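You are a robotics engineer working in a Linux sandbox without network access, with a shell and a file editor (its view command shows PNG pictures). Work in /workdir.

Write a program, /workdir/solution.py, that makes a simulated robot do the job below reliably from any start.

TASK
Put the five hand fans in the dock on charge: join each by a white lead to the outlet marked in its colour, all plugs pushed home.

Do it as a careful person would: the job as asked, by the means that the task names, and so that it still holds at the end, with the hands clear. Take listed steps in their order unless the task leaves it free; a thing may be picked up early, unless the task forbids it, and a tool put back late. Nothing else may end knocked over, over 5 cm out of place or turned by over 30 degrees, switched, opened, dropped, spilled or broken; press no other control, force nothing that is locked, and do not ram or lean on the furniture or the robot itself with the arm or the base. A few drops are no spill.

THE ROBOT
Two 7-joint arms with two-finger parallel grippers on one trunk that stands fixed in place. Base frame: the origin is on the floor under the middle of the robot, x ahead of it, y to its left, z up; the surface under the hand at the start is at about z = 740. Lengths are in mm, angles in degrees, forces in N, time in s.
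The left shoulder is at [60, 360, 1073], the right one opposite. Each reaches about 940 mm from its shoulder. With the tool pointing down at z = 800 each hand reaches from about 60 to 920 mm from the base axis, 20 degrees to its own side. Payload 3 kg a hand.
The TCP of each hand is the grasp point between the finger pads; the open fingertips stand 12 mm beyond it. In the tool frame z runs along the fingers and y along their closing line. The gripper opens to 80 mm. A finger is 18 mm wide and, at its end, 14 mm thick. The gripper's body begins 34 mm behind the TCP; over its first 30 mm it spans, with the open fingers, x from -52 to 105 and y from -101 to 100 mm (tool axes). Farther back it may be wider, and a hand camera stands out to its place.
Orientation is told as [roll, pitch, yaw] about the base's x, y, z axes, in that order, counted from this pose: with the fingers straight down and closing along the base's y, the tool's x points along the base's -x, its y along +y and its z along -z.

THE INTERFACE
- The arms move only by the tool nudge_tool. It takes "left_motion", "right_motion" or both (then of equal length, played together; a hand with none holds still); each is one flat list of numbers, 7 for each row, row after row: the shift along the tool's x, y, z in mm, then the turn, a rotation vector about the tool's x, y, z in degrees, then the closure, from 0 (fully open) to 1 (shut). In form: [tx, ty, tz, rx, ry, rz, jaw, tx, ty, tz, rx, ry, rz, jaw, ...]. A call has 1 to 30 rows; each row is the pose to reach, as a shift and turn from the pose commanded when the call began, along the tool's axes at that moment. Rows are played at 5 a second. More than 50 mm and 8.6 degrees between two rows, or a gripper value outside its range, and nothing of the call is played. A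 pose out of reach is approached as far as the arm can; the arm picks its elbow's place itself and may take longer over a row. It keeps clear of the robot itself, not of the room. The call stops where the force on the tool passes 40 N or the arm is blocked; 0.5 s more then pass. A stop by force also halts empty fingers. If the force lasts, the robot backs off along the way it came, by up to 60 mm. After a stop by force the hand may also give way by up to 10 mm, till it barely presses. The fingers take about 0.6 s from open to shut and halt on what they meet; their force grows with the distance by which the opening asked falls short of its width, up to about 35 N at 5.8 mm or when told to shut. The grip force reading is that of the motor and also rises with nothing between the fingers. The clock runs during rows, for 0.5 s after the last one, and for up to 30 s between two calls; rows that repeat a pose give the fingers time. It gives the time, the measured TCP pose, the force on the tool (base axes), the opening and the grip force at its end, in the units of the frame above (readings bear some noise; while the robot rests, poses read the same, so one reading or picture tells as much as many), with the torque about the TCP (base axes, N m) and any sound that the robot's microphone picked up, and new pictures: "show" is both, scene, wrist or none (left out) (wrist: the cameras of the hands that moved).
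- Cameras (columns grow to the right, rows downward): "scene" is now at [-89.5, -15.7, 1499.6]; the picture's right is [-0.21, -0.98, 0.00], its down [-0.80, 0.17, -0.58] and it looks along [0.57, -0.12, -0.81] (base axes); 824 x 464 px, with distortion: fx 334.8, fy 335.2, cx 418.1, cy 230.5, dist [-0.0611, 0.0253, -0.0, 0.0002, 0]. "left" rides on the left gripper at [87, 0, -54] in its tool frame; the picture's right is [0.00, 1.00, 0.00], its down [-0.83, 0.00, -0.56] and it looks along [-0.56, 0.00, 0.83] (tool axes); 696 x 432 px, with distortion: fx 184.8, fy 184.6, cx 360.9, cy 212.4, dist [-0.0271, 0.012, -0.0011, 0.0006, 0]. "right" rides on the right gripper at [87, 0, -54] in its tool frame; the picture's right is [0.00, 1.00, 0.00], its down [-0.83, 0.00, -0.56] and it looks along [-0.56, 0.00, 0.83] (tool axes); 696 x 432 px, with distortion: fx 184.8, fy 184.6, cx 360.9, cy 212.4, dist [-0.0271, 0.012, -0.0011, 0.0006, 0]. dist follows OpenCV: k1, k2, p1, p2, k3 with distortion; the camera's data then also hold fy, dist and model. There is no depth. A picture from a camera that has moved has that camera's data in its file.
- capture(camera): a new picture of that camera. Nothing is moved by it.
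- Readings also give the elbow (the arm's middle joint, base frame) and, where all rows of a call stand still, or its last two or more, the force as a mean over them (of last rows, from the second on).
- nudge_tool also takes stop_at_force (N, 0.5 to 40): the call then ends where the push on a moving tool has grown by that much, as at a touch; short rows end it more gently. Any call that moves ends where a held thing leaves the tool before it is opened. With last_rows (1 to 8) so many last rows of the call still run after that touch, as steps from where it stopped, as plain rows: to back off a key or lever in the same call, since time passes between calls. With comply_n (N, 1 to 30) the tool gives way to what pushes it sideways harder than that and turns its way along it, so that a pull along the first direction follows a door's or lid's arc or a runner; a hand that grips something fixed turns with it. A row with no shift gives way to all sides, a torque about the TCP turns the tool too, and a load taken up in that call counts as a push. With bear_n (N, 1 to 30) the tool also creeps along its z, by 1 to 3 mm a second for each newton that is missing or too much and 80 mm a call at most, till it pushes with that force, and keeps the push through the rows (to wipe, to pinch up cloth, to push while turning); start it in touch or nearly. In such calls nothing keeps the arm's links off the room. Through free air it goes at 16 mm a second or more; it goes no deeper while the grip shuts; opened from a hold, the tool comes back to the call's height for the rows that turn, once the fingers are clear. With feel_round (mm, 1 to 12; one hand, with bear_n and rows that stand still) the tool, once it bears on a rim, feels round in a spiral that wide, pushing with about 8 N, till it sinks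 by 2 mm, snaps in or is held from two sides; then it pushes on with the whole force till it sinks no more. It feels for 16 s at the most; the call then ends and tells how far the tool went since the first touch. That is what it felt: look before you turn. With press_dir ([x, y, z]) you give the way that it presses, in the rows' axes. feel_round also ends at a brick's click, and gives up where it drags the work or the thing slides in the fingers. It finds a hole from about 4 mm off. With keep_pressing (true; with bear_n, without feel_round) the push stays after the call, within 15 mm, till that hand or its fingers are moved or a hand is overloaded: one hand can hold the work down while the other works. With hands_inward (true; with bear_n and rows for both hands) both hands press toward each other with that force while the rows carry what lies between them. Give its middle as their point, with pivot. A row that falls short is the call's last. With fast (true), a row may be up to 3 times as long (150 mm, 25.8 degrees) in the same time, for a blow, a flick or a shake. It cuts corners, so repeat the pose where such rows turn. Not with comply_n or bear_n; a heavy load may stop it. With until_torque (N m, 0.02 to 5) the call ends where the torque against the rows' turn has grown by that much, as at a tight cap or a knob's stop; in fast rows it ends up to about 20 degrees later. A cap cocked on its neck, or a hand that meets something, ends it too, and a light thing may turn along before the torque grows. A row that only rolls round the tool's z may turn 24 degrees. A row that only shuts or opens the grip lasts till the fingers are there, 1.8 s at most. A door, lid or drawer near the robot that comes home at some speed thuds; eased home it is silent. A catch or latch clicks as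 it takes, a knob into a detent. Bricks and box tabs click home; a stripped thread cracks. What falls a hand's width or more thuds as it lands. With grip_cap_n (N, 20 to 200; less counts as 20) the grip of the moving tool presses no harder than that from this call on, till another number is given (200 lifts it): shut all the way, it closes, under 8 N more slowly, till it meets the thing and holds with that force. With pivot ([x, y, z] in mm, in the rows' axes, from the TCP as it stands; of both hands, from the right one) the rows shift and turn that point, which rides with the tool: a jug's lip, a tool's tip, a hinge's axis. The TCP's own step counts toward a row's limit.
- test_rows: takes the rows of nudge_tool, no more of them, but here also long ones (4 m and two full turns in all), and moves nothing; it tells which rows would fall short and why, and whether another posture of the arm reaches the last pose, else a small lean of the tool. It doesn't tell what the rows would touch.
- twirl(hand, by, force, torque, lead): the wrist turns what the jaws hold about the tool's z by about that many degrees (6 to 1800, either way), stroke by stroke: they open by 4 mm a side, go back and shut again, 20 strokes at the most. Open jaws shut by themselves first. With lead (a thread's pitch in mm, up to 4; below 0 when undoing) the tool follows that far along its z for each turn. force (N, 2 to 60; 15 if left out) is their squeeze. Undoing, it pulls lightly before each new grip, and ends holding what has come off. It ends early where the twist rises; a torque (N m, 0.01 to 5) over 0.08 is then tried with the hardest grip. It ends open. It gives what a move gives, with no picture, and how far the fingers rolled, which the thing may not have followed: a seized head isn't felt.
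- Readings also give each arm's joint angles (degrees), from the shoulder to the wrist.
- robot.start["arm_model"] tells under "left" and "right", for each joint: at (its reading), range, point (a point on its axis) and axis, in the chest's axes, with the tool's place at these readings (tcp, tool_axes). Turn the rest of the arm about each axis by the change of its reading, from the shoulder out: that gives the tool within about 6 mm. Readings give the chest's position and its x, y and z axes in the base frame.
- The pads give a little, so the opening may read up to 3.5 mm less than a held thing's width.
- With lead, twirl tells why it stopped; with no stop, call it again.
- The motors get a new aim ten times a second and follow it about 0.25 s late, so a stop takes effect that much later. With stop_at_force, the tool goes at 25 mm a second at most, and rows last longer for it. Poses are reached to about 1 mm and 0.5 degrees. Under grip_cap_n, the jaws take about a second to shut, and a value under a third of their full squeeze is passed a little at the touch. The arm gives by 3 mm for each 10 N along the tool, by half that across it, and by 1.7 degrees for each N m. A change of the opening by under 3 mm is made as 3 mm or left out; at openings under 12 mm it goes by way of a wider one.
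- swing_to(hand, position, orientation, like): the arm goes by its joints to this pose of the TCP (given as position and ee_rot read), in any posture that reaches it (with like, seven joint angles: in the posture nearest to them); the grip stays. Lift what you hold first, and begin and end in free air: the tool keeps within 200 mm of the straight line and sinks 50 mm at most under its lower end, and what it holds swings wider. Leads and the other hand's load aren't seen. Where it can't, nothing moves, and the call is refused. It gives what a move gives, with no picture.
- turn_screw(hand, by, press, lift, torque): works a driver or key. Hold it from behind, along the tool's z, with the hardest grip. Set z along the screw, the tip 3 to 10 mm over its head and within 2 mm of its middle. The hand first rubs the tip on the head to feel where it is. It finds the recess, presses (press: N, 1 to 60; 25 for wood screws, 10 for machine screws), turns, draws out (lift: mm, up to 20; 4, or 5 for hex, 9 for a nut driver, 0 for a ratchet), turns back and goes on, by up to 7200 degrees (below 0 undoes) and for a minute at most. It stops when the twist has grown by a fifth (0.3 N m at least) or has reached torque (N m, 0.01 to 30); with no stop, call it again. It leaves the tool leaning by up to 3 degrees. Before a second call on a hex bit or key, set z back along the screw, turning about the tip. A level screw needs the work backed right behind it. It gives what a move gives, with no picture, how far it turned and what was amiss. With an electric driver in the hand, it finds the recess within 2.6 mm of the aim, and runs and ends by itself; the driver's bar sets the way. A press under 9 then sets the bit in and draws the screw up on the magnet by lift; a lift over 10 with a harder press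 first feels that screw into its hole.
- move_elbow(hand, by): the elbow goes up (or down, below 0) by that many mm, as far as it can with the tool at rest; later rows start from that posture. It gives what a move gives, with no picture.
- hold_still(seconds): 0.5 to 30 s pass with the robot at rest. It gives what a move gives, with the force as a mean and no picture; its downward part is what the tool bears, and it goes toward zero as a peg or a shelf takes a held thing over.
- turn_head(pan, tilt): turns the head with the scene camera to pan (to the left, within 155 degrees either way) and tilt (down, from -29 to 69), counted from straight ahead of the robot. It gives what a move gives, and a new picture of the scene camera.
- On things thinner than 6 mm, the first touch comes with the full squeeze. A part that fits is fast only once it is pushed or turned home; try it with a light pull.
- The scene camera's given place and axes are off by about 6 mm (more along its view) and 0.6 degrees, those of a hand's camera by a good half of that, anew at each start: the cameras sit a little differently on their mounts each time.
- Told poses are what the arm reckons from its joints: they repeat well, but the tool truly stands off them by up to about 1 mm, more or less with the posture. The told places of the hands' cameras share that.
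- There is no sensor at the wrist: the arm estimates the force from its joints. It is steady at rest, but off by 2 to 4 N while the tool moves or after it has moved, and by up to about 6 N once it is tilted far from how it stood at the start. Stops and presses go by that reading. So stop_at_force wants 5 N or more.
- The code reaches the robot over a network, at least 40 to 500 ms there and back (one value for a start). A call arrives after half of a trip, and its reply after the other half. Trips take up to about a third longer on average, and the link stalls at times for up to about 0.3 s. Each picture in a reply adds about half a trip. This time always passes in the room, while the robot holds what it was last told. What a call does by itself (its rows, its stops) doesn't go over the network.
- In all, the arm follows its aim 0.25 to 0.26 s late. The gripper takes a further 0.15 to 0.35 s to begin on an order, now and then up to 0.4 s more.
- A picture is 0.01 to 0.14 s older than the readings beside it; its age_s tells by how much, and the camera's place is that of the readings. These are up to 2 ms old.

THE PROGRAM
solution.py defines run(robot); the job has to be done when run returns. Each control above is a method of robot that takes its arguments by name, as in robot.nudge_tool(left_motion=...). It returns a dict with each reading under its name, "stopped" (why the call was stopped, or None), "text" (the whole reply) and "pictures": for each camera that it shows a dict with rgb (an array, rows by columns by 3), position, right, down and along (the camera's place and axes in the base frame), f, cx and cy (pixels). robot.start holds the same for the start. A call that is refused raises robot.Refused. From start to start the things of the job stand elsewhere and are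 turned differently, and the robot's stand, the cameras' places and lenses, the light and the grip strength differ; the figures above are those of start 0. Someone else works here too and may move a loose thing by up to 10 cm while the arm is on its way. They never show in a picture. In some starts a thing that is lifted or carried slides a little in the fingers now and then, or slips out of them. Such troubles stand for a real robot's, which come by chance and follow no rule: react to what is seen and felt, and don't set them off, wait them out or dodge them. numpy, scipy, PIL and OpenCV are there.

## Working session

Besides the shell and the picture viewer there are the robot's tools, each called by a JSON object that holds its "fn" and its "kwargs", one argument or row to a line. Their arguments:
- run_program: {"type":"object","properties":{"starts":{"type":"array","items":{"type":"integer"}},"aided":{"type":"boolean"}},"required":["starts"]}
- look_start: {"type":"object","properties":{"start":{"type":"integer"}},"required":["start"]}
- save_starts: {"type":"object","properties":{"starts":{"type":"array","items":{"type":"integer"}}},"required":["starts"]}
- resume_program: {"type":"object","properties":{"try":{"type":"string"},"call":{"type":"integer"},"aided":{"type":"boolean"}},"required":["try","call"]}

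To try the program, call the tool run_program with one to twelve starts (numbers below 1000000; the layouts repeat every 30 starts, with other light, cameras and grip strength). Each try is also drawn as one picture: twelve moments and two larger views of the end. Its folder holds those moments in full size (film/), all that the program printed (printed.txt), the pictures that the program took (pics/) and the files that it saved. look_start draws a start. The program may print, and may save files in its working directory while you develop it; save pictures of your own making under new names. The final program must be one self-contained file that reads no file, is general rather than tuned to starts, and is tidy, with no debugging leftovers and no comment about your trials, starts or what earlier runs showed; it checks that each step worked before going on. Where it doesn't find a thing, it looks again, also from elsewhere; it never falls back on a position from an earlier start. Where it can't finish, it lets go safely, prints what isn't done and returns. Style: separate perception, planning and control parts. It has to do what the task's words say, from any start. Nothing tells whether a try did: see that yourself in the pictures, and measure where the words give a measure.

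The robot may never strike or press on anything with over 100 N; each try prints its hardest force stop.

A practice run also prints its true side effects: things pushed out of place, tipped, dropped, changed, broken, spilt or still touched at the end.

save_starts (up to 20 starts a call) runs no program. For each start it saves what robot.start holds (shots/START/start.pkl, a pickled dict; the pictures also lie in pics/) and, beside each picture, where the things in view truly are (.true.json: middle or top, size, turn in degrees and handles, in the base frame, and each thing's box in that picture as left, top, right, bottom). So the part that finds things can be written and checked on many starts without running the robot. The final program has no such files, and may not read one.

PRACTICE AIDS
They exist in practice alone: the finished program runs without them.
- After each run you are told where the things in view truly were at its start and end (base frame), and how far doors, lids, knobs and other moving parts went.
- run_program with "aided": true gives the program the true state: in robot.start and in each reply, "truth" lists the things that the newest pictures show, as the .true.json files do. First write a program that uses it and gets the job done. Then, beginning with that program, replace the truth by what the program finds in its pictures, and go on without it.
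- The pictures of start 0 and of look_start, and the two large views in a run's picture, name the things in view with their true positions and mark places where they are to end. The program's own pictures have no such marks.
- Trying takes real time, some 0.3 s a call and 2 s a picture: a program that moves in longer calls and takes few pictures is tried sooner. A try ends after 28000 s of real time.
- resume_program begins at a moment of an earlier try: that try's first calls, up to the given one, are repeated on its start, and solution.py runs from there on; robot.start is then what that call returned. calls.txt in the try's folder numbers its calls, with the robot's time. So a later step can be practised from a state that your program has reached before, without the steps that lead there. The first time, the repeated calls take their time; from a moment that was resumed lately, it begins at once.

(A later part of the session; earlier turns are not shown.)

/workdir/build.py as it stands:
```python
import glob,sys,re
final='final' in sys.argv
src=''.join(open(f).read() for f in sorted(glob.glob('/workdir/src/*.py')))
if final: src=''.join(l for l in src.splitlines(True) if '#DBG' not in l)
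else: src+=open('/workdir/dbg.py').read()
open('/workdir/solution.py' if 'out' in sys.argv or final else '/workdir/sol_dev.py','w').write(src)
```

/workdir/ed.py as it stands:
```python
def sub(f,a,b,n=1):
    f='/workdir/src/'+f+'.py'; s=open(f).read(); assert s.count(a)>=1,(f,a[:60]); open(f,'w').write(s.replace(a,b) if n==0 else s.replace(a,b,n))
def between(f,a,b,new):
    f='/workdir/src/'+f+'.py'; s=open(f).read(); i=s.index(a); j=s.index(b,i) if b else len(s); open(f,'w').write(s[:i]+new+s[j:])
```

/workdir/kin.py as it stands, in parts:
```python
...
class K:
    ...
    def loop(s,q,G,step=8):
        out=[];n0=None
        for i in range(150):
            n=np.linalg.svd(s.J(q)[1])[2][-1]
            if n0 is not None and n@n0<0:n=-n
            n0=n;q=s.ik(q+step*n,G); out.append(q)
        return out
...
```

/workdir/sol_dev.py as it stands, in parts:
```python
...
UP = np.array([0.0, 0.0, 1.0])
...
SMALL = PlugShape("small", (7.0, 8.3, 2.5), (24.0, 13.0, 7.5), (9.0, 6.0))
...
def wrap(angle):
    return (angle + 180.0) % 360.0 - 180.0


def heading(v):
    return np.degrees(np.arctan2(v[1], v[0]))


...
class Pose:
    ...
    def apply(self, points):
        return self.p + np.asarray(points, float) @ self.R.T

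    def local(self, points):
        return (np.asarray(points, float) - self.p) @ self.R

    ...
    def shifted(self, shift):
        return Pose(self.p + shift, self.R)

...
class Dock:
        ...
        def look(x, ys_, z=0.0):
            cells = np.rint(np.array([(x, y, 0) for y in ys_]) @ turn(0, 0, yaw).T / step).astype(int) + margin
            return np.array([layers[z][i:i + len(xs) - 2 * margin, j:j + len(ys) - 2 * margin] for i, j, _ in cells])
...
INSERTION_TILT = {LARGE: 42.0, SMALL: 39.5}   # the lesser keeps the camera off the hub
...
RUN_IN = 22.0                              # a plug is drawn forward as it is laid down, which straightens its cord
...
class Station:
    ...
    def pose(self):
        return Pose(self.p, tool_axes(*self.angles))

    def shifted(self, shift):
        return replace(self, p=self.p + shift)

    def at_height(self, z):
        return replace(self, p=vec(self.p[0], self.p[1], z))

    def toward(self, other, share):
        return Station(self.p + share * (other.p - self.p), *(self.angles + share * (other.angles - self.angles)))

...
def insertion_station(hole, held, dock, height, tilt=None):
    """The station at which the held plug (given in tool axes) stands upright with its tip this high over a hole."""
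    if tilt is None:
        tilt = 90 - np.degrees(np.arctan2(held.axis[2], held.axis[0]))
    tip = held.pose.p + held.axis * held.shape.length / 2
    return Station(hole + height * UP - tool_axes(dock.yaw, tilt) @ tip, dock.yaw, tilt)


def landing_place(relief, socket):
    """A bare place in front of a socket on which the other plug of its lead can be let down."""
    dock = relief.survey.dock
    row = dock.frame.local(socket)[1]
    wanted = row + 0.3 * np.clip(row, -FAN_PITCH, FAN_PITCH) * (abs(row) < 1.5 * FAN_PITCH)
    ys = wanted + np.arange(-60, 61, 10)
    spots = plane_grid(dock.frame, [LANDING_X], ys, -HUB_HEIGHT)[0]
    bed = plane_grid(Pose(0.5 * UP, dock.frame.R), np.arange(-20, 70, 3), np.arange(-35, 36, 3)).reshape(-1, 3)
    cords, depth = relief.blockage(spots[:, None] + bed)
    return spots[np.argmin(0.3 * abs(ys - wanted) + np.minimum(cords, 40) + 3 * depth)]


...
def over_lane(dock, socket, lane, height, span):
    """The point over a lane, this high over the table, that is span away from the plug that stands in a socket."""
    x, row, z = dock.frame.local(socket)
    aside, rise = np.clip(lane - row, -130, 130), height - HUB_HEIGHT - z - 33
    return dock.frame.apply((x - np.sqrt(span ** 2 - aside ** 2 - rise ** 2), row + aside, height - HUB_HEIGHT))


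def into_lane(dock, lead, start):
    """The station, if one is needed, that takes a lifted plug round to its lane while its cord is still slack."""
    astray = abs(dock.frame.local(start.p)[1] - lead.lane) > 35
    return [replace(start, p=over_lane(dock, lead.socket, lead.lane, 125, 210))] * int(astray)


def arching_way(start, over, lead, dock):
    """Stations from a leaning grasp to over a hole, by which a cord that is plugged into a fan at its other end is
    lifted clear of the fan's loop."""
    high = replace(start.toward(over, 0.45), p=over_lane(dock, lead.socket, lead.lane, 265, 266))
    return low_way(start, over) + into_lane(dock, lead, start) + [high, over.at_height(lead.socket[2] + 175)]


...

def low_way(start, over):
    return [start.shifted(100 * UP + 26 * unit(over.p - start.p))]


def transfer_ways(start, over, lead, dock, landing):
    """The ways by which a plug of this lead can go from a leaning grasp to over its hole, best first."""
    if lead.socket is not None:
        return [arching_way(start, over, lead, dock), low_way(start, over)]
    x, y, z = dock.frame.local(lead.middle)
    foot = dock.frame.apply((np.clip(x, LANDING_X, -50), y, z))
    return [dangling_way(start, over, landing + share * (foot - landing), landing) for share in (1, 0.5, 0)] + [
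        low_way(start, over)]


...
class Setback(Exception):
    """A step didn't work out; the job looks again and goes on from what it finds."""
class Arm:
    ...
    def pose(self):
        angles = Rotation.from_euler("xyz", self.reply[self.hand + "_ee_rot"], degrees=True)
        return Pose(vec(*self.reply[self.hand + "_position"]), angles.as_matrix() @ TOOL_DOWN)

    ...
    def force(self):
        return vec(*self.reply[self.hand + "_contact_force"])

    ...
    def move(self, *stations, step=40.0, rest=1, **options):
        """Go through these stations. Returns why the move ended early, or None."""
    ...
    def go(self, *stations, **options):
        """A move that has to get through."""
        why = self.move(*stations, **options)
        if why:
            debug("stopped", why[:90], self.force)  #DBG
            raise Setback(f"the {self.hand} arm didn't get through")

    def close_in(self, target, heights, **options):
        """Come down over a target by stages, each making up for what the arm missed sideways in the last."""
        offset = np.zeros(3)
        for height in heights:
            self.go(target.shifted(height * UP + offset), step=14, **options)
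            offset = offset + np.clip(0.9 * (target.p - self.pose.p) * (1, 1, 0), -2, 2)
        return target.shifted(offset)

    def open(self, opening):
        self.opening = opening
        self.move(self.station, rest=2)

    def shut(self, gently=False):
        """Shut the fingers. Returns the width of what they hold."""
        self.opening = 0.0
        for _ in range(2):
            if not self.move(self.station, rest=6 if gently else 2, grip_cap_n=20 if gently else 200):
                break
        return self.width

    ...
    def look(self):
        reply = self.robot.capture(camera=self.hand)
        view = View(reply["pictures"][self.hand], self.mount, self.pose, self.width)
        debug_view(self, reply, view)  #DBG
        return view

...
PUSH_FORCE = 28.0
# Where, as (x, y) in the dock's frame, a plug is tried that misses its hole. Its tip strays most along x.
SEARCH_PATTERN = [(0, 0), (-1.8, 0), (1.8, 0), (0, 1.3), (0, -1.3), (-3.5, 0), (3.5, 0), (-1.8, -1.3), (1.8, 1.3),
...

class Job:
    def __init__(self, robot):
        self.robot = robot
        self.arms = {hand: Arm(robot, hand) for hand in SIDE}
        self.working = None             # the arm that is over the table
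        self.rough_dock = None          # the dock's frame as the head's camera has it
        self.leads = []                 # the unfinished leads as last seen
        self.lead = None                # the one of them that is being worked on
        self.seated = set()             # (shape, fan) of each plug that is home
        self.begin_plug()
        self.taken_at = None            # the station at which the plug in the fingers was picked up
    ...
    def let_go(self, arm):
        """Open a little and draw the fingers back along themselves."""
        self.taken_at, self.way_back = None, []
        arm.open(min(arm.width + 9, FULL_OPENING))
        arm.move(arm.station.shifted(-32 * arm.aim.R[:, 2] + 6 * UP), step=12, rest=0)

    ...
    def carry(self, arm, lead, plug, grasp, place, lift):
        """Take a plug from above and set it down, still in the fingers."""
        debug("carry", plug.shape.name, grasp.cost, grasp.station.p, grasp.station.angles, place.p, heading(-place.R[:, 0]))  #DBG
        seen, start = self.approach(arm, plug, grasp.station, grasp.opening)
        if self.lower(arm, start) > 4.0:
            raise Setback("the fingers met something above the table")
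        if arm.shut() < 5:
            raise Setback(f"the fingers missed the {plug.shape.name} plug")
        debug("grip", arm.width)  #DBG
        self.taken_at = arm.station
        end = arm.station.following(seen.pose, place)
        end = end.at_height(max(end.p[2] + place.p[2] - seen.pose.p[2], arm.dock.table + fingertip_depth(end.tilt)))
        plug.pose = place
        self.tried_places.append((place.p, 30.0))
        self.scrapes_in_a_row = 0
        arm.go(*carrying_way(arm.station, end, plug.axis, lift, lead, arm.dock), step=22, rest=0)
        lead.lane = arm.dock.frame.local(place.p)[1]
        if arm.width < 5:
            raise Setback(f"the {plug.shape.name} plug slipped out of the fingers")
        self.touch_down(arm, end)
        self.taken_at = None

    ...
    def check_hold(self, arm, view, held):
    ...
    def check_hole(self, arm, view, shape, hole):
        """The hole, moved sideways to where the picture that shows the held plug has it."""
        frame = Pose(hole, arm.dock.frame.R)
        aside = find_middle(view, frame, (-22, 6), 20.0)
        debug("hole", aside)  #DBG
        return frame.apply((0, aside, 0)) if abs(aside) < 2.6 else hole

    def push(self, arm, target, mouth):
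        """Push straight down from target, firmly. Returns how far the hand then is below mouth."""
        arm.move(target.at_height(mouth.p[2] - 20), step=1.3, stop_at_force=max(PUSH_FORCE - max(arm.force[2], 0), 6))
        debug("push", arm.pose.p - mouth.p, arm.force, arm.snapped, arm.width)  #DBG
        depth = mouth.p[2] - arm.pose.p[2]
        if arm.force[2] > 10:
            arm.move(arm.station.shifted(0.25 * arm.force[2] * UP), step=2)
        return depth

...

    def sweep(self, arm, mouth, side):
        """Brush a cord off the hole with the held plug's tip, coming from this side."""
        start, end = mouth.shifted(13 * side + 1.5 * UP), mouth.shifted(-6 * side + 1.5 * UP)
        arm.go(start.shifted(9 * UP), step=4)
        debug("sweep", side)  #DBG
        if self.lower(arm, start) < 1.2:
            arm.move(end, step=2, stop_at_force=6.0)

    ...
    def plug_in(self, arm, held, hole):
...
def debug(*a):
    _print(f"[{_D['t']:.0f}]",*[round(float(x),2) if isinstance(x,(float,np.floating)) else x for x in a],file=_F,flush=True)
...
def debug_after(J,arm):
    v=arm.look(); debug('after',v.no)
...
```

```bash
cd /workdir; grep -n "PATTERN" -A2 src_040/h_job.py | head -20; sed -n '/def plug_in/,/# ---- one fan/p' src_040/h_job.py; cat st2.py; python3 st2.py 041 | tail -60
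```

```text
24:SEARCH_PATTERN = [(0, 0, 0), (-1.4, 0, -8), (1.5, 0, 0), (3, 0, 0), (0, 1.4, 0), (0, -1.4, 0), (0.5, 0, -10),
25-                  (-1.5, 0, 0), (-2.8, 0, -14), (4.5, 0, 0), (2.5, 0, -10), (-3, 0, 0)]
26:LEAN_PATTERN = [(0, 0, 0), (0, 0, -5), (0, 0, 4), (0, 0, -10), (0, 1.5, -3), (0, -1.5, -3), (0, 0, 8)]
27-
28-
--
463:        misses, sides = [vec(*miss) for miss in SEARCH_PATTERN], [left, -left, -forward]
464-        arm.close_in(mouth(0, 0, 0), (22, 9))
465-        while misses:
--
470:            for lean in LEAN_PATTERN:
471-                if 2.5 < depth < shape.tip[0] + 4 and not arm.snapped:
472-                    leaned = mouth(*(misses[0] + lean))
    def plug_in(self, arm, held, hole):
        shape, dock = held.shape, arm.dock
        view = arm.look()
        held, hole = self.check_hold(arm, view, held), self.check_hole(arm, view, shape, hole)

        def mouth(x, y, tilt):
            return insertion_station(hole + dock.frame.R @ (x, y, 0), held, dock, 0, INSERTION_TILT[shape] + tilt)
        forward, left = dock.frame.R[:, 0], dock.frame.R[:, 1]
        misses, sides = [vec(*miss) for miss in SEARCH_PATTERN], [left, -left, -forward]
        arm.close_in(mouth(0, 0, 0), (22, 9))
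        while misses:
            target = arm.close_in(mouth(*misses[0]), (4, 2.5))
            arm.snapped = False
            debug("aim", tuple(misses[0].tolist()), arm.pose.p - mouth(0, 0, 0).p)  #DBG
            depth = self.push(arm, target, mouth(*misses[0]))
            for lean in LEAN_PATTERN:
                if 2.5 < depth < shape.tip[0] + 4 and not arm.snapped:
                    leaned = mouth(*(misses[0] + lean))
                    arm.move(leaned.shifted(-depth * UP), step=1.0, stop_at_force=14.0)
                    depth = self.push(arm, arm.station, leaned)
            if arm.snapped:
                if depth < shape.tip[0] - 1.5:
                    self.push(arm, arm.station, mouth(*misses[0]))
                self.let_go(arm)
                arm.move(arm.station.shifted(-60 * arm.aim.R[:, 2] + 10 * UP), step=20, rest=0)
                debug_after(self, arm)  #DBG
                return
            arm.go(arm.station.shifted((max(depth, 0) + 4) * UP), step=3, rest=0)
            if depth >= shape.tip[0] + 4:
                break
            if depth < -2 and sides:
                self.sweep(arm, mouth(0, 0, 0), sides.pop(0))
            else:
                misses.pop(0)
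        debug_after(self, arm)  #DBG
        raise Setback(f"the {shape.name} plug didn't go into its hole")

    # ---- one fan
import re,glob,sys
for r in sorted(sum([glob.glob(f'runs/{a}_start*') for a in sys.argv[1:]],[])):
    L=open(r+'/log.txt').read().splitlines()
    for i,l in enumerate(L):
        m=re.match(r'\[(\d+)\] held \d+ (.).*?e\[(.*)\] tilt(\d+)',l)
        if not m: continue
        o=[]
        for x in L[i+1:]:
            p=re.search(r' push \[(.*?)\]',x); a=re.search(r' aim (\(.*?\))',x)
            if a: o.append(a[1].replace(' ',''))
            if ' sweep' in x: o.append('sweep')
            if p: v=[float(t) for t in p[1].split()]; o.append(f"{v[0]:.0f}/{-v[2]:.1f}"+('*' if 'True' in x else ''))
            if ' after ' in x or 'SETBACK' in x: break
        if len(o)>2 or int(m[4])>5 and o: print(r[5:],m[1],m[2],'e',re.sub(' +',' ',m[3]),'t',m[4],' '.join(o[:18]))
041_start10 785 l e 0.3 0.6 1.1 t 6 (0.0,0.0,0.0) 0/9.3*
041_start11 822 s e  0.1 -0.5 -0.3 t 1 (0.0,0.0,0.0) 0/0.3 (-1.4,0.0,-8.0) 1/0.6 (1.5,0.0,0.0) -0/0.5 (3.0,0.0,0.0) 0/0.6 (0.0,1.4,0.0) 0/0.9 (0.0,-1.4,0.0) -0/1.0 (0.5,0.0,-10.0) 2/3.1 0/4.6 3/7.7 2/6.1 2/10.1
041_start11 2068 s e 1.1 0. 0.9 t 6 (0.0,0.0,0.0) 1/0.6 (-1.4,0.0,-8.0) 1/6.4*
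041_start14 433 s e -0.7 0.4 0.3 t 2 (0.0,0.0,0.0) -0/0.1 (-1.4,0.0,-8.0) 1/3.7 0/3.6 0/2.8 -0/6.7*
041_start16 218 s e  0.6 -0.1 0.2 t 1 (0.0,0.0,0.0) 0/-0.1 (-1.4,0.0,-8.0) 2/3.4 2/3.2 2/3.3 2/3.6 2/3.2 3/4.2 2/4.9 2/9.3*
041_start16 664 s e -0.2 -0.1 0.5 t 2 (0.0,0.0,0.0) 0/0.5 (-1.4,0.0,-8.0) 4/2.7 5/5.3 1/11.1
041_start16 1254 s e 1.1 0.8 6.1 t 24 (0.0,0.0,0.0) -0/1.0 (-1.4,0.0,-8.0) 0/4.0 0/4.3 1/7.4*
041_start16 1746 s e -0.1 -0.4 -0.2 t 0 (0.0,0.0,0.0) -0/0.4 (-1.4,0.0,-8.0) 1/3.7 1/3.8 0/3.4 -0/7.1*
041_start17 155 s e -0.7 -0.5 0.  t 7 (0.0,0.0,0.0) 1/0.7 (-1.4,0.0,-8.0) 1/3.2 3/7.8 1/15.6
041_start17 907 s e -0. -0.2 1.1 t 5 (0.0,0.0,0.0) -0/-0.3 (-1.4,0.0,-8.0) 1/1.0 (1.5,0.0,0.0) 1/0.9 (3.0,0.0,0.0) 1/3.0 -0/4.3 -0/3.8
041_start17 1788 s e  1. -0.1 0.6 t 3 (0.0,0.0,0.0) -0/0.2 (-1.4,0.0,-8.0) 0/0.1 (1.5,0.0,0.0) -0/6.5*
041_start17 2378 s e -0.1 -0.4 6.8 t 1 (0.0,0.0,0.0) 0/1.9 (-1.4,0.0,-8.0) 0/2.8 0/3.1 -0/4.4 -1/3.3 2/7.7 1/6.7 2/8.0 0/5.3 (1.5,0.0,0.0) 1/5.9 2/6.9 2/11.3
041_start17 2674 l e  0.4 -0.2 0.4 t 1 (0.0,0.0,0.0) 1/-1.6 (-1.4,0.0,-8.0) -0/-0.7 (1.5,0.0,0.0) 0/-1.1 (3.0,0.0,0.0) 1/-0.2 (0.0,1.4,0.0) -1/1.9 (0.0,-1.4,0.0) 0/5.0 -1/6.1 -1/5.1 -0/5.8 2/6.3 1/6.1 -2/6.6
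041_start17 3141 s e -0.2 -0.4 0.1 t 3 (0.0,0.0,0.0) -1/-4.5 sweep (0.0,0.0,0.0) -0/-4.1 sweep (0.0,0.0,0.0) 1/-3.6 sweep (0.0,0.0,0.0) -1/-0.3 (-1.4,0.0,-8.0) -1/-0.6 (1.5,0.0,0.0) -0/-1.5 (3.0,0.0,0.0) 0/-1.6 (0.0,1.4,0.0)
041_start17 3341 s e  0.4 -0.2 2.  t 3 (0.0,0.0,0.0) -0/-0.1 (-1.4,0.0,-8.0) 0/0.8 (1.5,0.0,0.0) -1/0.1 (3.0,0.0,0.0) -1/0.3 (0.0,1.4,0.0) -1/-0.6 (0.0,-1.4,0.0) -0/-0.1 (0.5,0.0,-10.0) 0/-0.3 (-1.5,0.0,0.0) 0/-0.8 (-2.8,0.0,-14.0) 1/0.3
041_start19 607 s e -0.1 -0.8 -0.  t 1 (0.0,0.0,0.0) 1/1.1 (-1.4,0.0,-8.0) 3/3.0 5/7.0 1/14.3
041_start19 724 s e  0.1 -0.1 3.3 t 14 (0.0,0.0,0.0) 0/1.0 (-1.4,0.0,-8.0) 1/7.4*
041_start19 1334 l e  0.8 -0. 1.4 t 7 (0.0,0.0,0.0) -0/0.8 (-1.4,0.0,-8.0) 2/3.8 3/9.4 -0/11.9 0/11.5 -1/15.4
```

```bash
cd /workdir; cat src/d_plug.py; cat dbg.py
```

```text
# ============================================================================
# Perception: plugs
# ============================================================================

@dataclass(eq=False)
class Plug:
    shape: PlugShape
    pose: Pose
    score: float = 0.0

    @property
    def axis(self):
        return self.pose.R[:, 0]

    @property
    def roll(self):
        """0 when it lies flat, 90 when it stands on its edge."""
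        return np.degrees(np.arctan2(abs(self.pose.R[2, 1]), abs(self.pose.R[2, 2])))

    @property
    def on_edge(self):
        return self.roll > 50

    @property
    def pitch(self):
        return np.degrees(np.arcsin(self.axis[2]))

    @property
    def lowest(self):
        return self.pose.apply(np.vstack(self.shape.parts))[:, 2].min()

    @property
    def tail(self):
        return self.pose.p - self.axis * self.shape.length / 2

    def spine(self, n=9):
        return self.pose.p + np.outer(np.linspace(-0.5, 0.5, n) * self.shape.length, self.axis)


SHADED_SHARE = 0.45   # of the body's lower half, which is too dark to count


def silhouette(view, shape, pose):
    """Points of the plug's outline in this picture (plug frame), their outward normals there, and their parts."""
    parts, toward = np.array(shape.parts), unit(pose.local(view.camera.p))
    if abs(toward[2]) > 0.5:        # the metal's flanks mirror the surroundings; only its broad face is light
        parts[0, :, 2] = np.sign(toward[2]) * shape.tip[2] / 2
    parts[1] -= SHADED_SHARE * np.outer(np.minimum(parts[1, :, 1:] @ pose.R[2, 1:], 0), pose.R[2] * (0, 1, 1))
    pixels = view.project(pose.apply(parts))
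    rings = [cv2.convexHull(p.astype(np.float32), returnPoints=False)[:, 0] for p in pixels]
    borders = []
    for p, ring in zip(pixels, rings):
        edges = np.roll(p[ring], -1, 0) - p[ring]
        lengths = np.linalg.norm(edges, axis=1) + 1e-9
        borders.append((p[ring], edges[:, ::-1] * (1, -1) / lengths[:, None], lengths))
    result = []
    for part, (ring, (corners, normals, lengths)) in enumerate(zip(rings, borders)):
        ends = np.cumsum(lengths)
        along = (np.arange(24) + 0.5) * ends[-1] / 24 if part != 1 else (np.arange(56) + 0.5) * ends[-1] / 56
        edge = np.searchsorted(ends, along)
        share = ((ends[edge] - along) / lengths[edge])[:, None]
        a, b = ring[edge], np.roll(ring, -1)[edge]
        points = parts[part][a] * share + parts[part][b] * (1 - share)
        places = pixels[part][a] * share + pixels[part][b] * (1 - share)
        keep = points[:, 0] > 0.5 - shape.length / 2
        for other, (corners_, normals_, _) in enumerate(borders):
            if other != part:
                keep &= (places @ normals_.T - (corners_ * normals_).sum(1)).max(1) > 0.7
        result.append((points[keep], normals[edge][keep], np.full(keep.sum(), part)))
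    return [np.concatenate(column) for column in zip(*result)]


def find_edges(view, pixels, normals, reach, either_way=False):
    """Along each normal, the offset of the step from light to dark, and its height."""
    steps = np.arange(-reach - 1, reach + 1.01, 0.5)
    grid = (pixels[:, None] + normals[:, None] * steps[:, None]).astype(np.float32)
    profile = cv2.remap(view.whiteness, grid, None, cv2.INTER_LINEAR)
    visible = cv2.remap(view.clear, grid[:, len(steps) // 2, None], None, cv2.INTER_LINEAR)[:, 0] > 0.99
    drop = profile[:, :-4] - profile[:, 4:]
    drop = np.abs(drop) if either_way else drop
    steps = steps[2:-2]
    i = np.clip(np.argmax(drop * np.exp(-0.5 * (steps / reach) ** 2), axis=1), 1, len(steps) - 2)
    a, b, c = (drop[np.arange(len(i)), i + k] for k in (-1, 0, 1))
    return steps[i] + np.clip(0.25 * (a - c) / np.minimum(a - 2 * b + c, -1e-6), -0.5, 0.5), b, visible


EDGE_BIAS = 0.35     # pixels by which blur makes a white thing look larger


def fit_plug(views, shape, pose, prior, reaches=(4, 3, 2, 2, 1.5), either_way=False):
    """Move a plug till its outline lies on the edges in all pictures; prior(pose) gives further residuals.

    Each picture may be off by about a pixel against the others."""
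    probes, count = np.eye(6) * 0.1, len(views)
    slips, score = np.zeros((count, 2)), 0.0
    damping = np.diag([0.1, 0.1, 0.1, 0.002, 0.005, 0.005] + [0.0] * 2 * count)
    for reach in reaches:
        moved = [pose] + [pose.nudged(d) for d in probes]
        rest = np.array([prior(m) for m in moved])
        rows = [block_diag((rest[1:] - rest[0]).T / 0.1, np.eye(2 * count) / 0.6)]
        wanted, marks = [-rest[0], -slips.ravel() / 0.6], []
        for view, slip, own in zip(views, slips, np.eye(count)):
            points, normals, parts = silhouette(view, shape, pose)
            pixels = view.project(np.array([m.apply(points) for m in moved])) + slip
            offset, height, visible = find_edges(view, pixels[0], normals, reach, either_way)
            offset -= EDGE_BIAS
            quality = np.clip(height / (0.25 if either_way else 0.6), 0, 1) * visible
            weight = quality * np.where(parts == 1, 1.0, 0.6) / np.sqrt(1 + (offset / (0.35 * reach)) ** 2) / 1.2
            slopes = np.hstack([((pixels[1:] - pixels[0]) * normals).sum(2).T / 0.1, np.kron(own, normals)])
            rows.append(slopes * weight[:, None])
            wanted.append(offset * weight)
            marks.append(np.column_stack([quality * np.exp(-0.5 * (offset / 0.7) ** 2), parts])[visible])
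        marks = np.vstack(marks)
        if len(marks) < 25:
            return Plug(shape, pose, 0.0)
        score = sum(share * marks[marks[:, 1] == part, 0].sum() / max((marks[:, 1] == part).sum(), 3)
                    for part, share in enumerate((0.2, 0.6, 0.2)))
        a, b = np.vstack(rows), np.concatenate(wanted)
        change = np.linalg.solve(a.T @ a + damping, a.T @ b)
        pose, slips = pose.nudged(change[:6]), slips + change[6:].reshape(-1, 2)
    return Plug(shape, pose, score)


def rate_filling(views, plug):
    """Lower a plug's score by the share of its body that doesn't look light."""
    (length, width, thickness), start = plug.shape.body, plug.shape.sleeve[0] - plug.shape.length / 2
    inside = plug.pose.apply([(start + x, y * (width / 2 - 2.5), z * (thickness / 2 - 2.5))
                              for x in np.linspace(3, length - 3, 6) for y in (-1, 0, 1) for z in (-1, 1)])
    around = plug.pose.p + 24 * np.array([direction(a) for a in range(0, 360, 15)])
    light = []
    for view in views:
        levels = view.sample(inside, view.whiteness)[view.sees(inside)]
        if len(levels):
            ground = np.percentile(view.sample(around, view.whiteness), 25)
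            light.append(levels > 0.5 * (ground + np.percentile(levels, 75)))
    plug.score *= np.concatenate(light).mean() ** 2 if light else 0.0
    return plug


def keeping_level(start, firmness=1.0):
    """Prior for a plug that may slide and swing about the vertical, but keeps its height and its lean."""
    return lambda pose: firmness * np.append((pose.p[2] - start.p[2]) / 0.15, (pose.R[2] - start.R[2]) / 0.005)


def lying(shape, place, yaw, height, on_edge=False):
    return Pose(vec(place[0], place[1], height + shape.body[1 if on_edge else 2] / 2),
                turn(0, 0, yaw) @ turn(90 * on_edge, 0, 0))


def best_views(views, place, count=3):
    """The pictures that show this place best: near, from above, and not hidden by the hand."""
    around = place + box_corners((-14, -14, 0), (14, 14, 0))
    def cost(view):
        ray = view.camera.p - place
        return np.linalg.norm(ray) ** 2 / max(ray[2], 1.0) + 400 * (1 - view.sees(around).mean())
    ranked = sorted((v for v in views if v.sees(around).any()), key=cost)
    return [v for v in ranked[:count] if cost(v) < 2.2 * cost(ranked[0])]


def refit(views, plug, reaches, firmness=1.0):
    return rate_filling(views, fit_plug(views, plug.shape, plug.pose, keeping_level(plug.pose, firmness), reaches))


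def best_of(plugs):
    return max(plugs, key=lambda plug: plug.score)


def identify_plug(views, place, yaw, height):
    """The plug that best explains the pictures near this place, pointing along yaw or against it.

    It is taken to rest level at this height, flat or on edge, unless another pose fits clearly better."""
    views = best_views(views, vec(place[0], place[1], height))
    if not views:
        return None
    tries = [refit(views, Plug(shape, lying(shape, place, yaw + flip, height + 0.5, on_edge)), (4, 3, 2))
             for shape in (LARGE, SMALL) for flip in (0, 180) for on_edge in (False, True)]
    merit = lambda plug: plug.score - 0.08 * (plug.roll > 45)
    tries.sort(key=merit, reverse=True)
    level = refit(views, tries[0], (1.5, 1.5))
    if level.score < 0.75:
        level = max((refit(views, Plug(t.shape, t.pose.shifted(turn(0, 0, yaw) @ shift)), (2, 1.5, 1.5))
                     for t in tries[:3] for shift in ((0, 0, 0), (4, 0, 0), (-4, 0, 0), (0, 2.5, 0), (0, -2.5, 0))),
                    key=merit)
    if level.score > 0.75 or len(views) < 2:
        return level
    free = best_of(refit(views, t, (4, 3, 2, 2, 1.5), 0.03) for t in tries[:2] + [level])
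    return free if free.score > level.score + 0.13 else level


def plug_in_fingers(view, expected):
    """The held plug as the hand's own camera shows it, near the pose that is expected."""
    def prior(pose):
        offset = expected.pose.local(pose.p)
        return np.concatenate([offset / (20, 1.5, 0.4), rotvec_of(expected.pose.R.T @ pose.R) / (0.5, 1.5, 4)])
    tries = [fit_plug([view], expected.shape, expected.pose.nudged(vec(shift, 0, 0, 0, 0, 0)), prior,
                      (3, 2, 1.5, 1.5), either_way=True) for shift in (0, -3, 3, -6, 6, -9, 9)]
    return max(tries, key=lambda plug: plug.score - 0.005 * np.linalg.norm(plug.pose.p - expected.pose.p))


def gone_from(views, shape, hole):
    """Whether these pictures show that no plug stands in this hole: its body would look white in all of them."""
    body = hole + np.outer(np.linspace(5, shape.body[0] - 3, 6), UP)
    white = [level > view.white_level - 0.6 for view in views if np.linalg.norm(view.camera.p - hole) < 330
             for level in view.sample(body, view.whiteness)[view.sees(body)]]
    debug("  stands", shape.name, np.mean(white)) if white and np.mean(white) < 0.9 else 0  #DBG
    return len(white) >= 6 and np.mean(white) < 0.65

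import pickle as _pk, sys as _sys, time as _tm
np.set_printoptions(precision=1,suppress=True,linewidth=200)
_D={'views':[],'surveys':[],'plugs':[],'t':0,'n':0}
_F=open('log.txt','w') if __name__!='sol_dev' else _sys.stdout
_print=print
def debug(*a):
    _print(f"[{_D['t']:.0f}]",*[round(float(x),2) if isinstance(x,(float,np.floating)) else x for x in a],file=_F,flush=True)
def debug_reply(arm,r):
    _D['t']=r['t']
    ex=[l for l in r['text'].split('\n') if not l.startswith(('left_','right_','chest','head','t:','stops so','pictures','left joints','right joints')) and 'joints allow' not in l and 'changed by as much as was asked' not in l]
    if ex: debug('   !',' | '.join(ex)[:150])
def debug_view(arm,r,v):
    p=dict(r['pictures'][arm.hand]); p['rgb']=cv2.imencode('.png',p['rgb'])[1]
    v.no=len(_D['views']); v.truth=r.get('truth'); _D['views'].append(dict(pic=p,hand=arm.hand,tool=(v.tool.p,v.tool.R),opening=v.opening,mount=arm.mount,truth=r.get('truth'),t=_D['t']))
def _cmp(views,p):
    T=[x for v in views for x in (v.truth or []) if 'plug' in x['name']]
    s=f"{p.shape.name[0]}{p.pose.p.round()} h{heading(p.axis):.0f} r{p.roll:.0f} p{p.pitch:.0f} s{p.score:.2f}"
    if T:
        x=min(T,key=lambda x:np.linalg.norm(x['centre']-p.pose.p)); e=x['centre']-p.pose.p
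        s+=f" e{p.pose.local(x['centre'])} tilt{x['tilt']}" if x['name'][0]==p.shape.name[0] and np.linalg.norm(e)<9 else ' FALSE'
    return s
def debug_survey(arm,S):
    d=S.dock; _D['surveys'].append(dict(views=[v.no for v in S.views],dock=(d.frame.p,d.frame.R,d.outlets,d.sockets,d.outlet_of_fan),t=_D['t']))
    odd=[s for p in S.plugs for s in [_cmp(S.views,p)] if 'FALSE' in s or p.score<.6 or p.roll>10 or abs(p.pitch)>3]
    debug('survey',len(_D['surveys'])-1,[v.no for v in S.views],len(S.plugs),'plugs;',' / '.join(odd))
def debug_plug(tag,v,p):
    if p is None: return debug(tag,v.no,None)
    _D['plugs'].append((tag,v.no,p.shape.name,p.pose.p.copy(),p.pose.R.copy(),p.score)); debug(tag,v.no,_cmp([v],p))
def debug_leads(J):
    f=lambda p:'-' if p is None else '%d,%d'%tuple(J.working.dock.frame.local(p.pose.p)[:2])
    debug('  leads',*[f"{'*' if l is J.lead else ''}[{f(l.small)} {f(l.large)} d{l.doubt:.0f}{'' if l.cord is None else 'c'}]" for l in J.leads])
def debug_after(J,arm):
    v=arm.look(); debug('after',v.no)
def debug_final(J):
    arm=J.working; v=J.dock_views(arm,arm.dock.frame.apply((0,110*arm.side,0)))[-1]
    debug('final',v.no)
def debug_end(robot):
    _pk.dump(_D,open('dbg.pkl','wb'))

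if __name__!='sol_dev':
    def print(*a): _D['n']+=1; debug('SETBACK',*a)
def debug_scene(J):
    r=J.robot.capture(camera='scene'); T=[x for x in r.get('truth') or [] if x['name']=='large plug']
    _D.setdefault('scenes',[]).append((_D['t'],cv2.imencode('.jpg',r['pictures']['scene']['rgb'])[1]))
    if T and J.lead.large:
        x=min(T,key=lambda x:np.linalg.norm((x['centre']-J.working.pose.p)[:2])-.5*x['centre'][2]); debug('scene',len(_D['scenes'])-1,J.working.dock.frame.local(J.working.pose.p).round(),J.working.dock.frame.local(x['centre']).round(),x['tilt'])
```

```bash
cd /workdir; grep -h -B3 -A1 "seen depth" runs/04[234]_start*/log.txt | cut -c1-170 | head -70; cat ed.py; ls runs | tail -12
```

```text
[155] push [ 0.5  1.  -2.2] [ 0.5 -0.6  2.7] False 12.1
[155] held 27 s[642.  -9. 796.] h178 r2 p-78 s0.56 e[-0.7  1.5 -0.3] tilt15
[155] held change [ 1.  -0.2 -0. ] [0.  0.1 1.3] 12.1
[155] seen depth 3.14
[158] loose 28 [([642.0, -10.0, 797.0], 15)]
--
[346] push [ 0.4 -0.1 -2.7] [ 1.2 -2.7  4.9] False 16.2
[346] held 50 l[524.  -9. 794.] h177 r3 p-80 s0.38 e[-1.3  0.6  0.4] tilt11
[346] held change [ 0.3 -0.2  0. ] [0.  0.  0.1] 16.2
[346] seen depth 3.05
[349] loose 51 [([523.0, -11.0, 797.0], 8)]
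--
[228] push [ 3.2 -0.2 -3.3] [-0.8  0.1  2.1] False 12.0
[228] held 33 s[695.  40. 796.] h-175 r5 p-78 s0.23 e[-1.  -0.5  1.2] tilt22
[228] held change [ 0.8  0.1 -0. ] [-0.  -0.   1.3] 12.0
[228] seen depth 3.25
[231] loose 34 [([695.0, 41.0, 797.0], 22)]
def sub(f,a,b,n=1):
    f='/workdir/src/'+f+'.py'; s=open(f).read(); assert s.count(a)>=1,(f,a[:60]); open(f,'w').write(s.replace(a,b) if n==0 else s.replace(a,b,n))
def between(f,a,b,new):
    f='/workdir/src/'+f+'.py'; s=open(f).read(); i=s.index(a); j=s.index(b,i) if b else len(s); open(f,'w').write(s[:i]+new+s[j:])
041_start10
041_start11
041_start14
041_start16
041_start17
041_start19
042_start16
042_start17
043_start13
043_start16
044_start14
044_start16
```

```bash
cd /workdir; cp -r src src_044; cat > e7.py <<'EOF'
from ed import *
between('h_job','# Where, as (x, y) in the dock','\n\nclass Job','''# Where, as (x, y) in the dock's frame, and with what lean a plug is tried that misses its hole.
SEARCH_PATTERN = [(0, 0, 0), (-1.6, 0, 0), (1.6, 0, 0), (-3.0, 0, -3), (0, 1.3, 0), (0, -1.3, 0), (3.2, 0, 0),
                  (-1.6, 1.3, -2), (1.6, -1.3, 0), (-1.6, -1.3, -2), (1.6, 1.3, 0), (-4.5, 0, -7), (4.8, 0, 2),
                  (-6.0, 0, -11), (6.4, 0, 3), (-7.5, 0, -14)]
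LEANS = (0, -5, 4, -10, 8, -15, 12, -20)     # with which a plug is pushed that sticks part way
ENTERED = 2.0               # from this depth on a plug sticks in its hole, and pulling it out would lift a fan
''')
between('h_job','    def push(self','    def sweep(','''    def push(self, arm, start, mouth):
        """Push straight down from start, firmly. Returns how far the hand then is below mouth, and ahead of it."""
        arm.move(start.at_height(mouth.p[2] - 20), step=1.3, stop_at_force=max(PUSH_FORCE - max(arm.force[2], 0), 6))
        debug("push", arm.pose.p - mouth.p, arm.force, arm.snapped, arm.width)  #DBG
        drift, _, height = (arm.pose.p - mouth.p) @ arm.dock.frame.R
        if arm.force[2] > 10:
            arm.move(arm.station.shifted(0.25 * arm.force[2] * UP), step=2)
        return -height, drift

    def work_home(self, arm, held, hole, lean, depth, drift):
        """Drive home a plug that sticks part way, leaning it against the way that each push drives the hand."""
        shape, tried = held.shape, [lean] * int(depth < 4.5)
        for _ in range(9):
            if depth > shape.tip[0] + 2.5:      # the fingers have slid along the plug
                seen = self.check_hold(arm, arm.look(), held)
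                depth = hole[2] - arm.pose.apply(seen.pose.p + seen.axis * shape.length / 2)[2]
                debug("seen depth", depth)  #DBG
                depth = np.clip(depth, 2.5, shape.tip[0] - 1.5)
                arm.open(shape.body[1] + 4)
                arm.go(arm.station.at_height(leaning_mouth(hole, held, arm.dock, lean).p[2] - depth), step=2)
                if abs(arm.shut() - shape.body[1] + 0.7) > 1.5:
                    return
            wanted = lean + 2.5 * drift * (abs(drift) > 1.2) - 1
            lean = min(LEANS, key=lambda other: abs(other - wanted) + 7 * tried.count(other))
            tried.append(lean)
            debug("lean", lean)  #DBG
            mouth = leaning_mouth(hole, held, arm.dock, lean)
            arm.move(mouth.shifted(-depth * UP), step=1.0, stop_at_force=14.0)
            depth, drift = self.push(arm, arm.station, mouth)
            if arm.snapped:
                return

''')
between('h_job','    def plug_in(self','    # ---- one fan','''    def plug_in(self, arm, held, hole):
        shape, dock = held.shape, arm.dock
        view = arm.look()
        held, hole = self.check_hold(arm, view, held), self.check_hole(arm, view, shape, hole)
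        forward, left, _ = dock.frame.R.T
        trials, sides = list(SEARCH_PATTERN), [left, -left, -forward]
        arm.close_in(leaning_mouth(hole, held, dock, 0), (22, 9))
        arm.snapped = False
        while trials:
            x, y, lean = trials[0]
            place = hole + x * forward + y * left
            mouth = leaning_mouth(place, held, dock, lean)
            debug("aim", trials[0])  #DBG
            depth, drift = self.push(arm, arm.close_in(mouth, (4, 2.5)), mouth)
            if arm.snapped or depth > ENTERED:
                break
            arm.go(arm.station.shifted((max(depth, 0) + 4) * UP), step=3, rest=0)
            if depth < -2 and sides:
                self.sweep(arm, mouth, sides.pop(0))
            else:
                trials.pop(0)
        if trials and not arm.snapped:
            self.work_home(arm, held, place, lean, depth, drift)
        elif trials and depth < shape.tip[0] - 1.5:
            self.push(arm, arm.station, mouth)
        if not arm.snapped:
            debug_after(self, arm)  #DBG
            raise Setback(f"the {shape.name} plug didn't go into its hole")
        self.let_go(arm)
        arm.move(arm.station.shifted(-60 * arm.aim.R[:, 2] + 10 * UP), step=20, rest=0)
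        debug_after(self, arm)  #DBG

''')
sub('f_plan','def landing_place(','''def leaning_mouth(hole, held, dock, lean):
    """The station at which the held plug's tip meets a hole, with the plug leaning this far toward the robot.

    Where the hand can't lean so far it is drawn back instead, and the plug turns in the fingers."""
    beyond = max(lean - (3 if held.shape is SMALL else 6), 0)
    station = insertion_station(hole, held, dock, 0, INSERTION_TILT[held.shape] + lean - beyond)
    return station.shifted(-0.42 * beyond * dock.frame.R[:, 0])


def landing_place(''')
between('f_plan','def into_lane(','def low_way(','''def drawing_out(dock, lead, station):
    """Stations that draw a lifted plug toward the table's front till its plugged cord is nearly taut, first low and
    then higher. That takes the cord out from beside and under the fan's loop. The plug's tail faces the fan."""
    row = dock.frame.local(lead.socket)[1]
    lane = row + np.clip(lead.lane - row, -50, 50)
    return [replace(station, p=over_lane(dock, lead.socket, lane, height, span))
            for height, span in ((48, 315), (150, 310))]


def arching_ways(start, over, lead, dock):
    """Ways from a leaning grasp to over a hole, by which a cord that is plugged into a fan at its other end is
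    lifted clear of the fan's loop; best first."""
    ways, lifted = [], start.shifted(28 * UP)
    for tilt in (-25, 0, start.tilt):
        low, high = drawing_out(dock, lead, replace(start, yaw=dock.yaw, tilt=tilt))
        top = replace(high.toward(over, 0.45), p=over_lane(dock, lead.socket, dock.frame.local(high.p)[1], 265, 266))
        ways.append([lifted, low, high, top, over.at_height(lead.socket[2] + 175)])
    return ways + [[lifted, *ways[0][2:]], [lifted, *ways[0][3:]]]


def carrying_way(start, end, axis, lift, lead, dock):
    """Stations by which a plug is taken to where it lies along this axis, with its cord lifted over things."""
    last = [end.shifted(lift * UP), end.shifted(10 * UP)]
    if lead.socket is None:
        extra = np.clip(0.5 * np.linalg.norm(end.p - start.p) - lift, 0, 50)
        return [start.shifted((lift + extra) * UP),
                end.shifted((lift + extra) * UP - (RUN_IN + 0.4 * extra) * axis)] + last
    facing = replace(end, yaw=end.yaw + wrap(dock.yaw - heading(-axis)))
    across = replace(end, p=over_lane(dock, lead.socket, dock.frame.local(end.p)[1], 150, 290))
    return [start.shifted(lift * UP), *drawing_out(dock, lead, facing), across] + last


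''')
sub('f_plan','return [arching_way(start, over, lead, dock), low_way(start, over)]','return arching_ways(start, over, lead, dock) + [low_way(start, over)]')
sub('h_job','''        lead.lane = arm.dock.frame.local(place.p)[1]
''','')
EOF
python3 e7.py; python3 build.py out; python3 -c "import solution" ; rm -f log.txt; grep -n "carry large\|caged\|FAN\|transfer\|SETB" runs/041_start16/log.txt | cut -c1-150 | head -70
```

```text
4:[76] FAN 2 -168.0
12:[140] caged 24 None
20:[192] caged 31 s[430. 189. 744.] h116 r0 p0 s0.90 e[-0.5  0.9  0.3] tilt90
23:[196] transfer 0 4 [-130.    -0.1  -34. ]
50:[292] carry large 0.0 [482.5  24.4 756.8] [-14.   0.   0.] [428.6  25.2 744.4] -15.0
55:[327] caged 40 l[432.  25. 744.] h163 r0 p-0 s0.84 e[ 0.3 -0.4 -0.4] tilt90
58:[332] transfer 0 2 [-130.   30.  -34.]
66:[354] FAN 1 -168.0
72:[393] transfer 0 4 [-130.  143.  -34.]
89:[448] carry large 0.0 [486.8 224.4 756.2] [-7.6  0.   0. ] [428.   70.7 745. ] 15.0
94:[482] caged 57 l[435.  73. 745.] h-150 r0 p-0 s0.80 e[0.2 0.7 1. ] tilt84
100:[502] carry large 0.0 [434.8  72.7 753.7] [30.3  0.   0. ] [427.9 100.7 745. ] 15.0
105:[537] caged 64 l[429. 102. 745.] h-158 r0 p0 s0.83 e[ 0.8  1.  -1. ] tilt90
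108:[541] transfer 0 2 [-130.  117.  -34.]
116:[566] FAN 3 -168.0
122:[605] SETBACK Trying again: the hand met something above the table.
128:[641] transfer 0 4 [-130.  -142.9  -34. ]
143:[692] SETBACK Trying again: the small plug didn't go into its hole.
153:[759] caged 88 None
162:[817] caged 96 None
171:[870] caged 104 None
180:[928] caged 112 s[445. -18. 747.] h64 r90 p-0 s0.84 e[-0.8  1.1 -0.1] tilt86
229:[1238] caged 155 s[427. 206. 745.] h122 r0 p-0 s0.67 e[0.3 0.3 5.2] tilt63
232:[1243] transfer 3 4 [-130.  -143.1  -34. ]
249:[1304] carry large 0.0 [ 465.9 -136.4  753.1] [38.5  0.   0. ] [ 468.6 -139.7  744.4] 15.0
254:[1337] caged 164 l[ 465. -140.  744.] h-158 r0 p0 s0.75 e[ 0.2 -0.2  0.6] tilt90
257:[1343] transfer 0 2 [-130. -107.  -34.]
265:[1366] FAN 0 -168.0
269:[1405] SETBACK Trying again: the small plug can't be got at.
273:[1442] SETBACK Trying again: the small plug can't be got at.
278:[1481] SETBACK Trying again: the small plug can't be got at.
284:[1535] SETBACK Trying again: the small plug can't be got at.
289:[1588] SETBACK Trying again: the small plug can't be got at.
295:[1640] SETBACK Trying again: the small plug can't be got at.
296:[1644] FAN 4 -168.0
309:[1723] transfer 0 4 [-130.  -209.9  -34. ]
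330:[1796] carry large 0.0 [ 476.  -185.3  755.6] [-6.  0.  0.] [428.6 -94.8 744.4] -0.0
335:[1830] caged 266 l[431. -93. 745.] h159 r0 p-0 s0.67 e[-0.   0.3  1. ] tilt90
338:[1835] transfer 0 2 [-130.   -58.5  -34. ]
348:[1874] SETBACK The small plug of fan 5 from the left has come out.
350:[1909] FAN 0 -168.0
354:[1958] SETBACK Trying again: the small plug can't be got at.
358:[1995] SETBACK Trying again: the small plug can't be got at.
363:[2035] SETBACK Trying again: the small plug can't be got at.
368:[2089] SETBACK Trying again: the small plug can't be got at.
373:[2141] SETBACK Trying again: the small plug can't be got at.
379:[2193] SETBACK Trying again: the small plug can't be got at.
381:[2215] SETBACK Not done: the small plug for fan 1 from the left isn't home.
382:[2215] SETBACK Not done: the small plug for fan 5 from the left isn't home.
383:[2215] SETBACK Not done: the large plug for fan 1 from the left isn't home.
```

```bash
cd /workdir; ls shots | head -40 | tr '\n' ' '; python3 - <<'EOF'
import cv2,glob
fs=[sorted(glob.glob(f'shots/{k}/pics/*scene.png'))[0] for k in (16,20,23,27)]
ims=[cv2.imread(f) for f in fs]
import numpy as np
cv2.imwrite('v/m.png',np.vstack([np.hstack(ims[:2]),np.hstack(ims[2:])]))
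EOF
```

```text
0 1 10 11 12 13 14 15 16 17 18 19 2 20 21 22 23 24 25 26 27 28 29 3 4 5 6 7 8 9 
```

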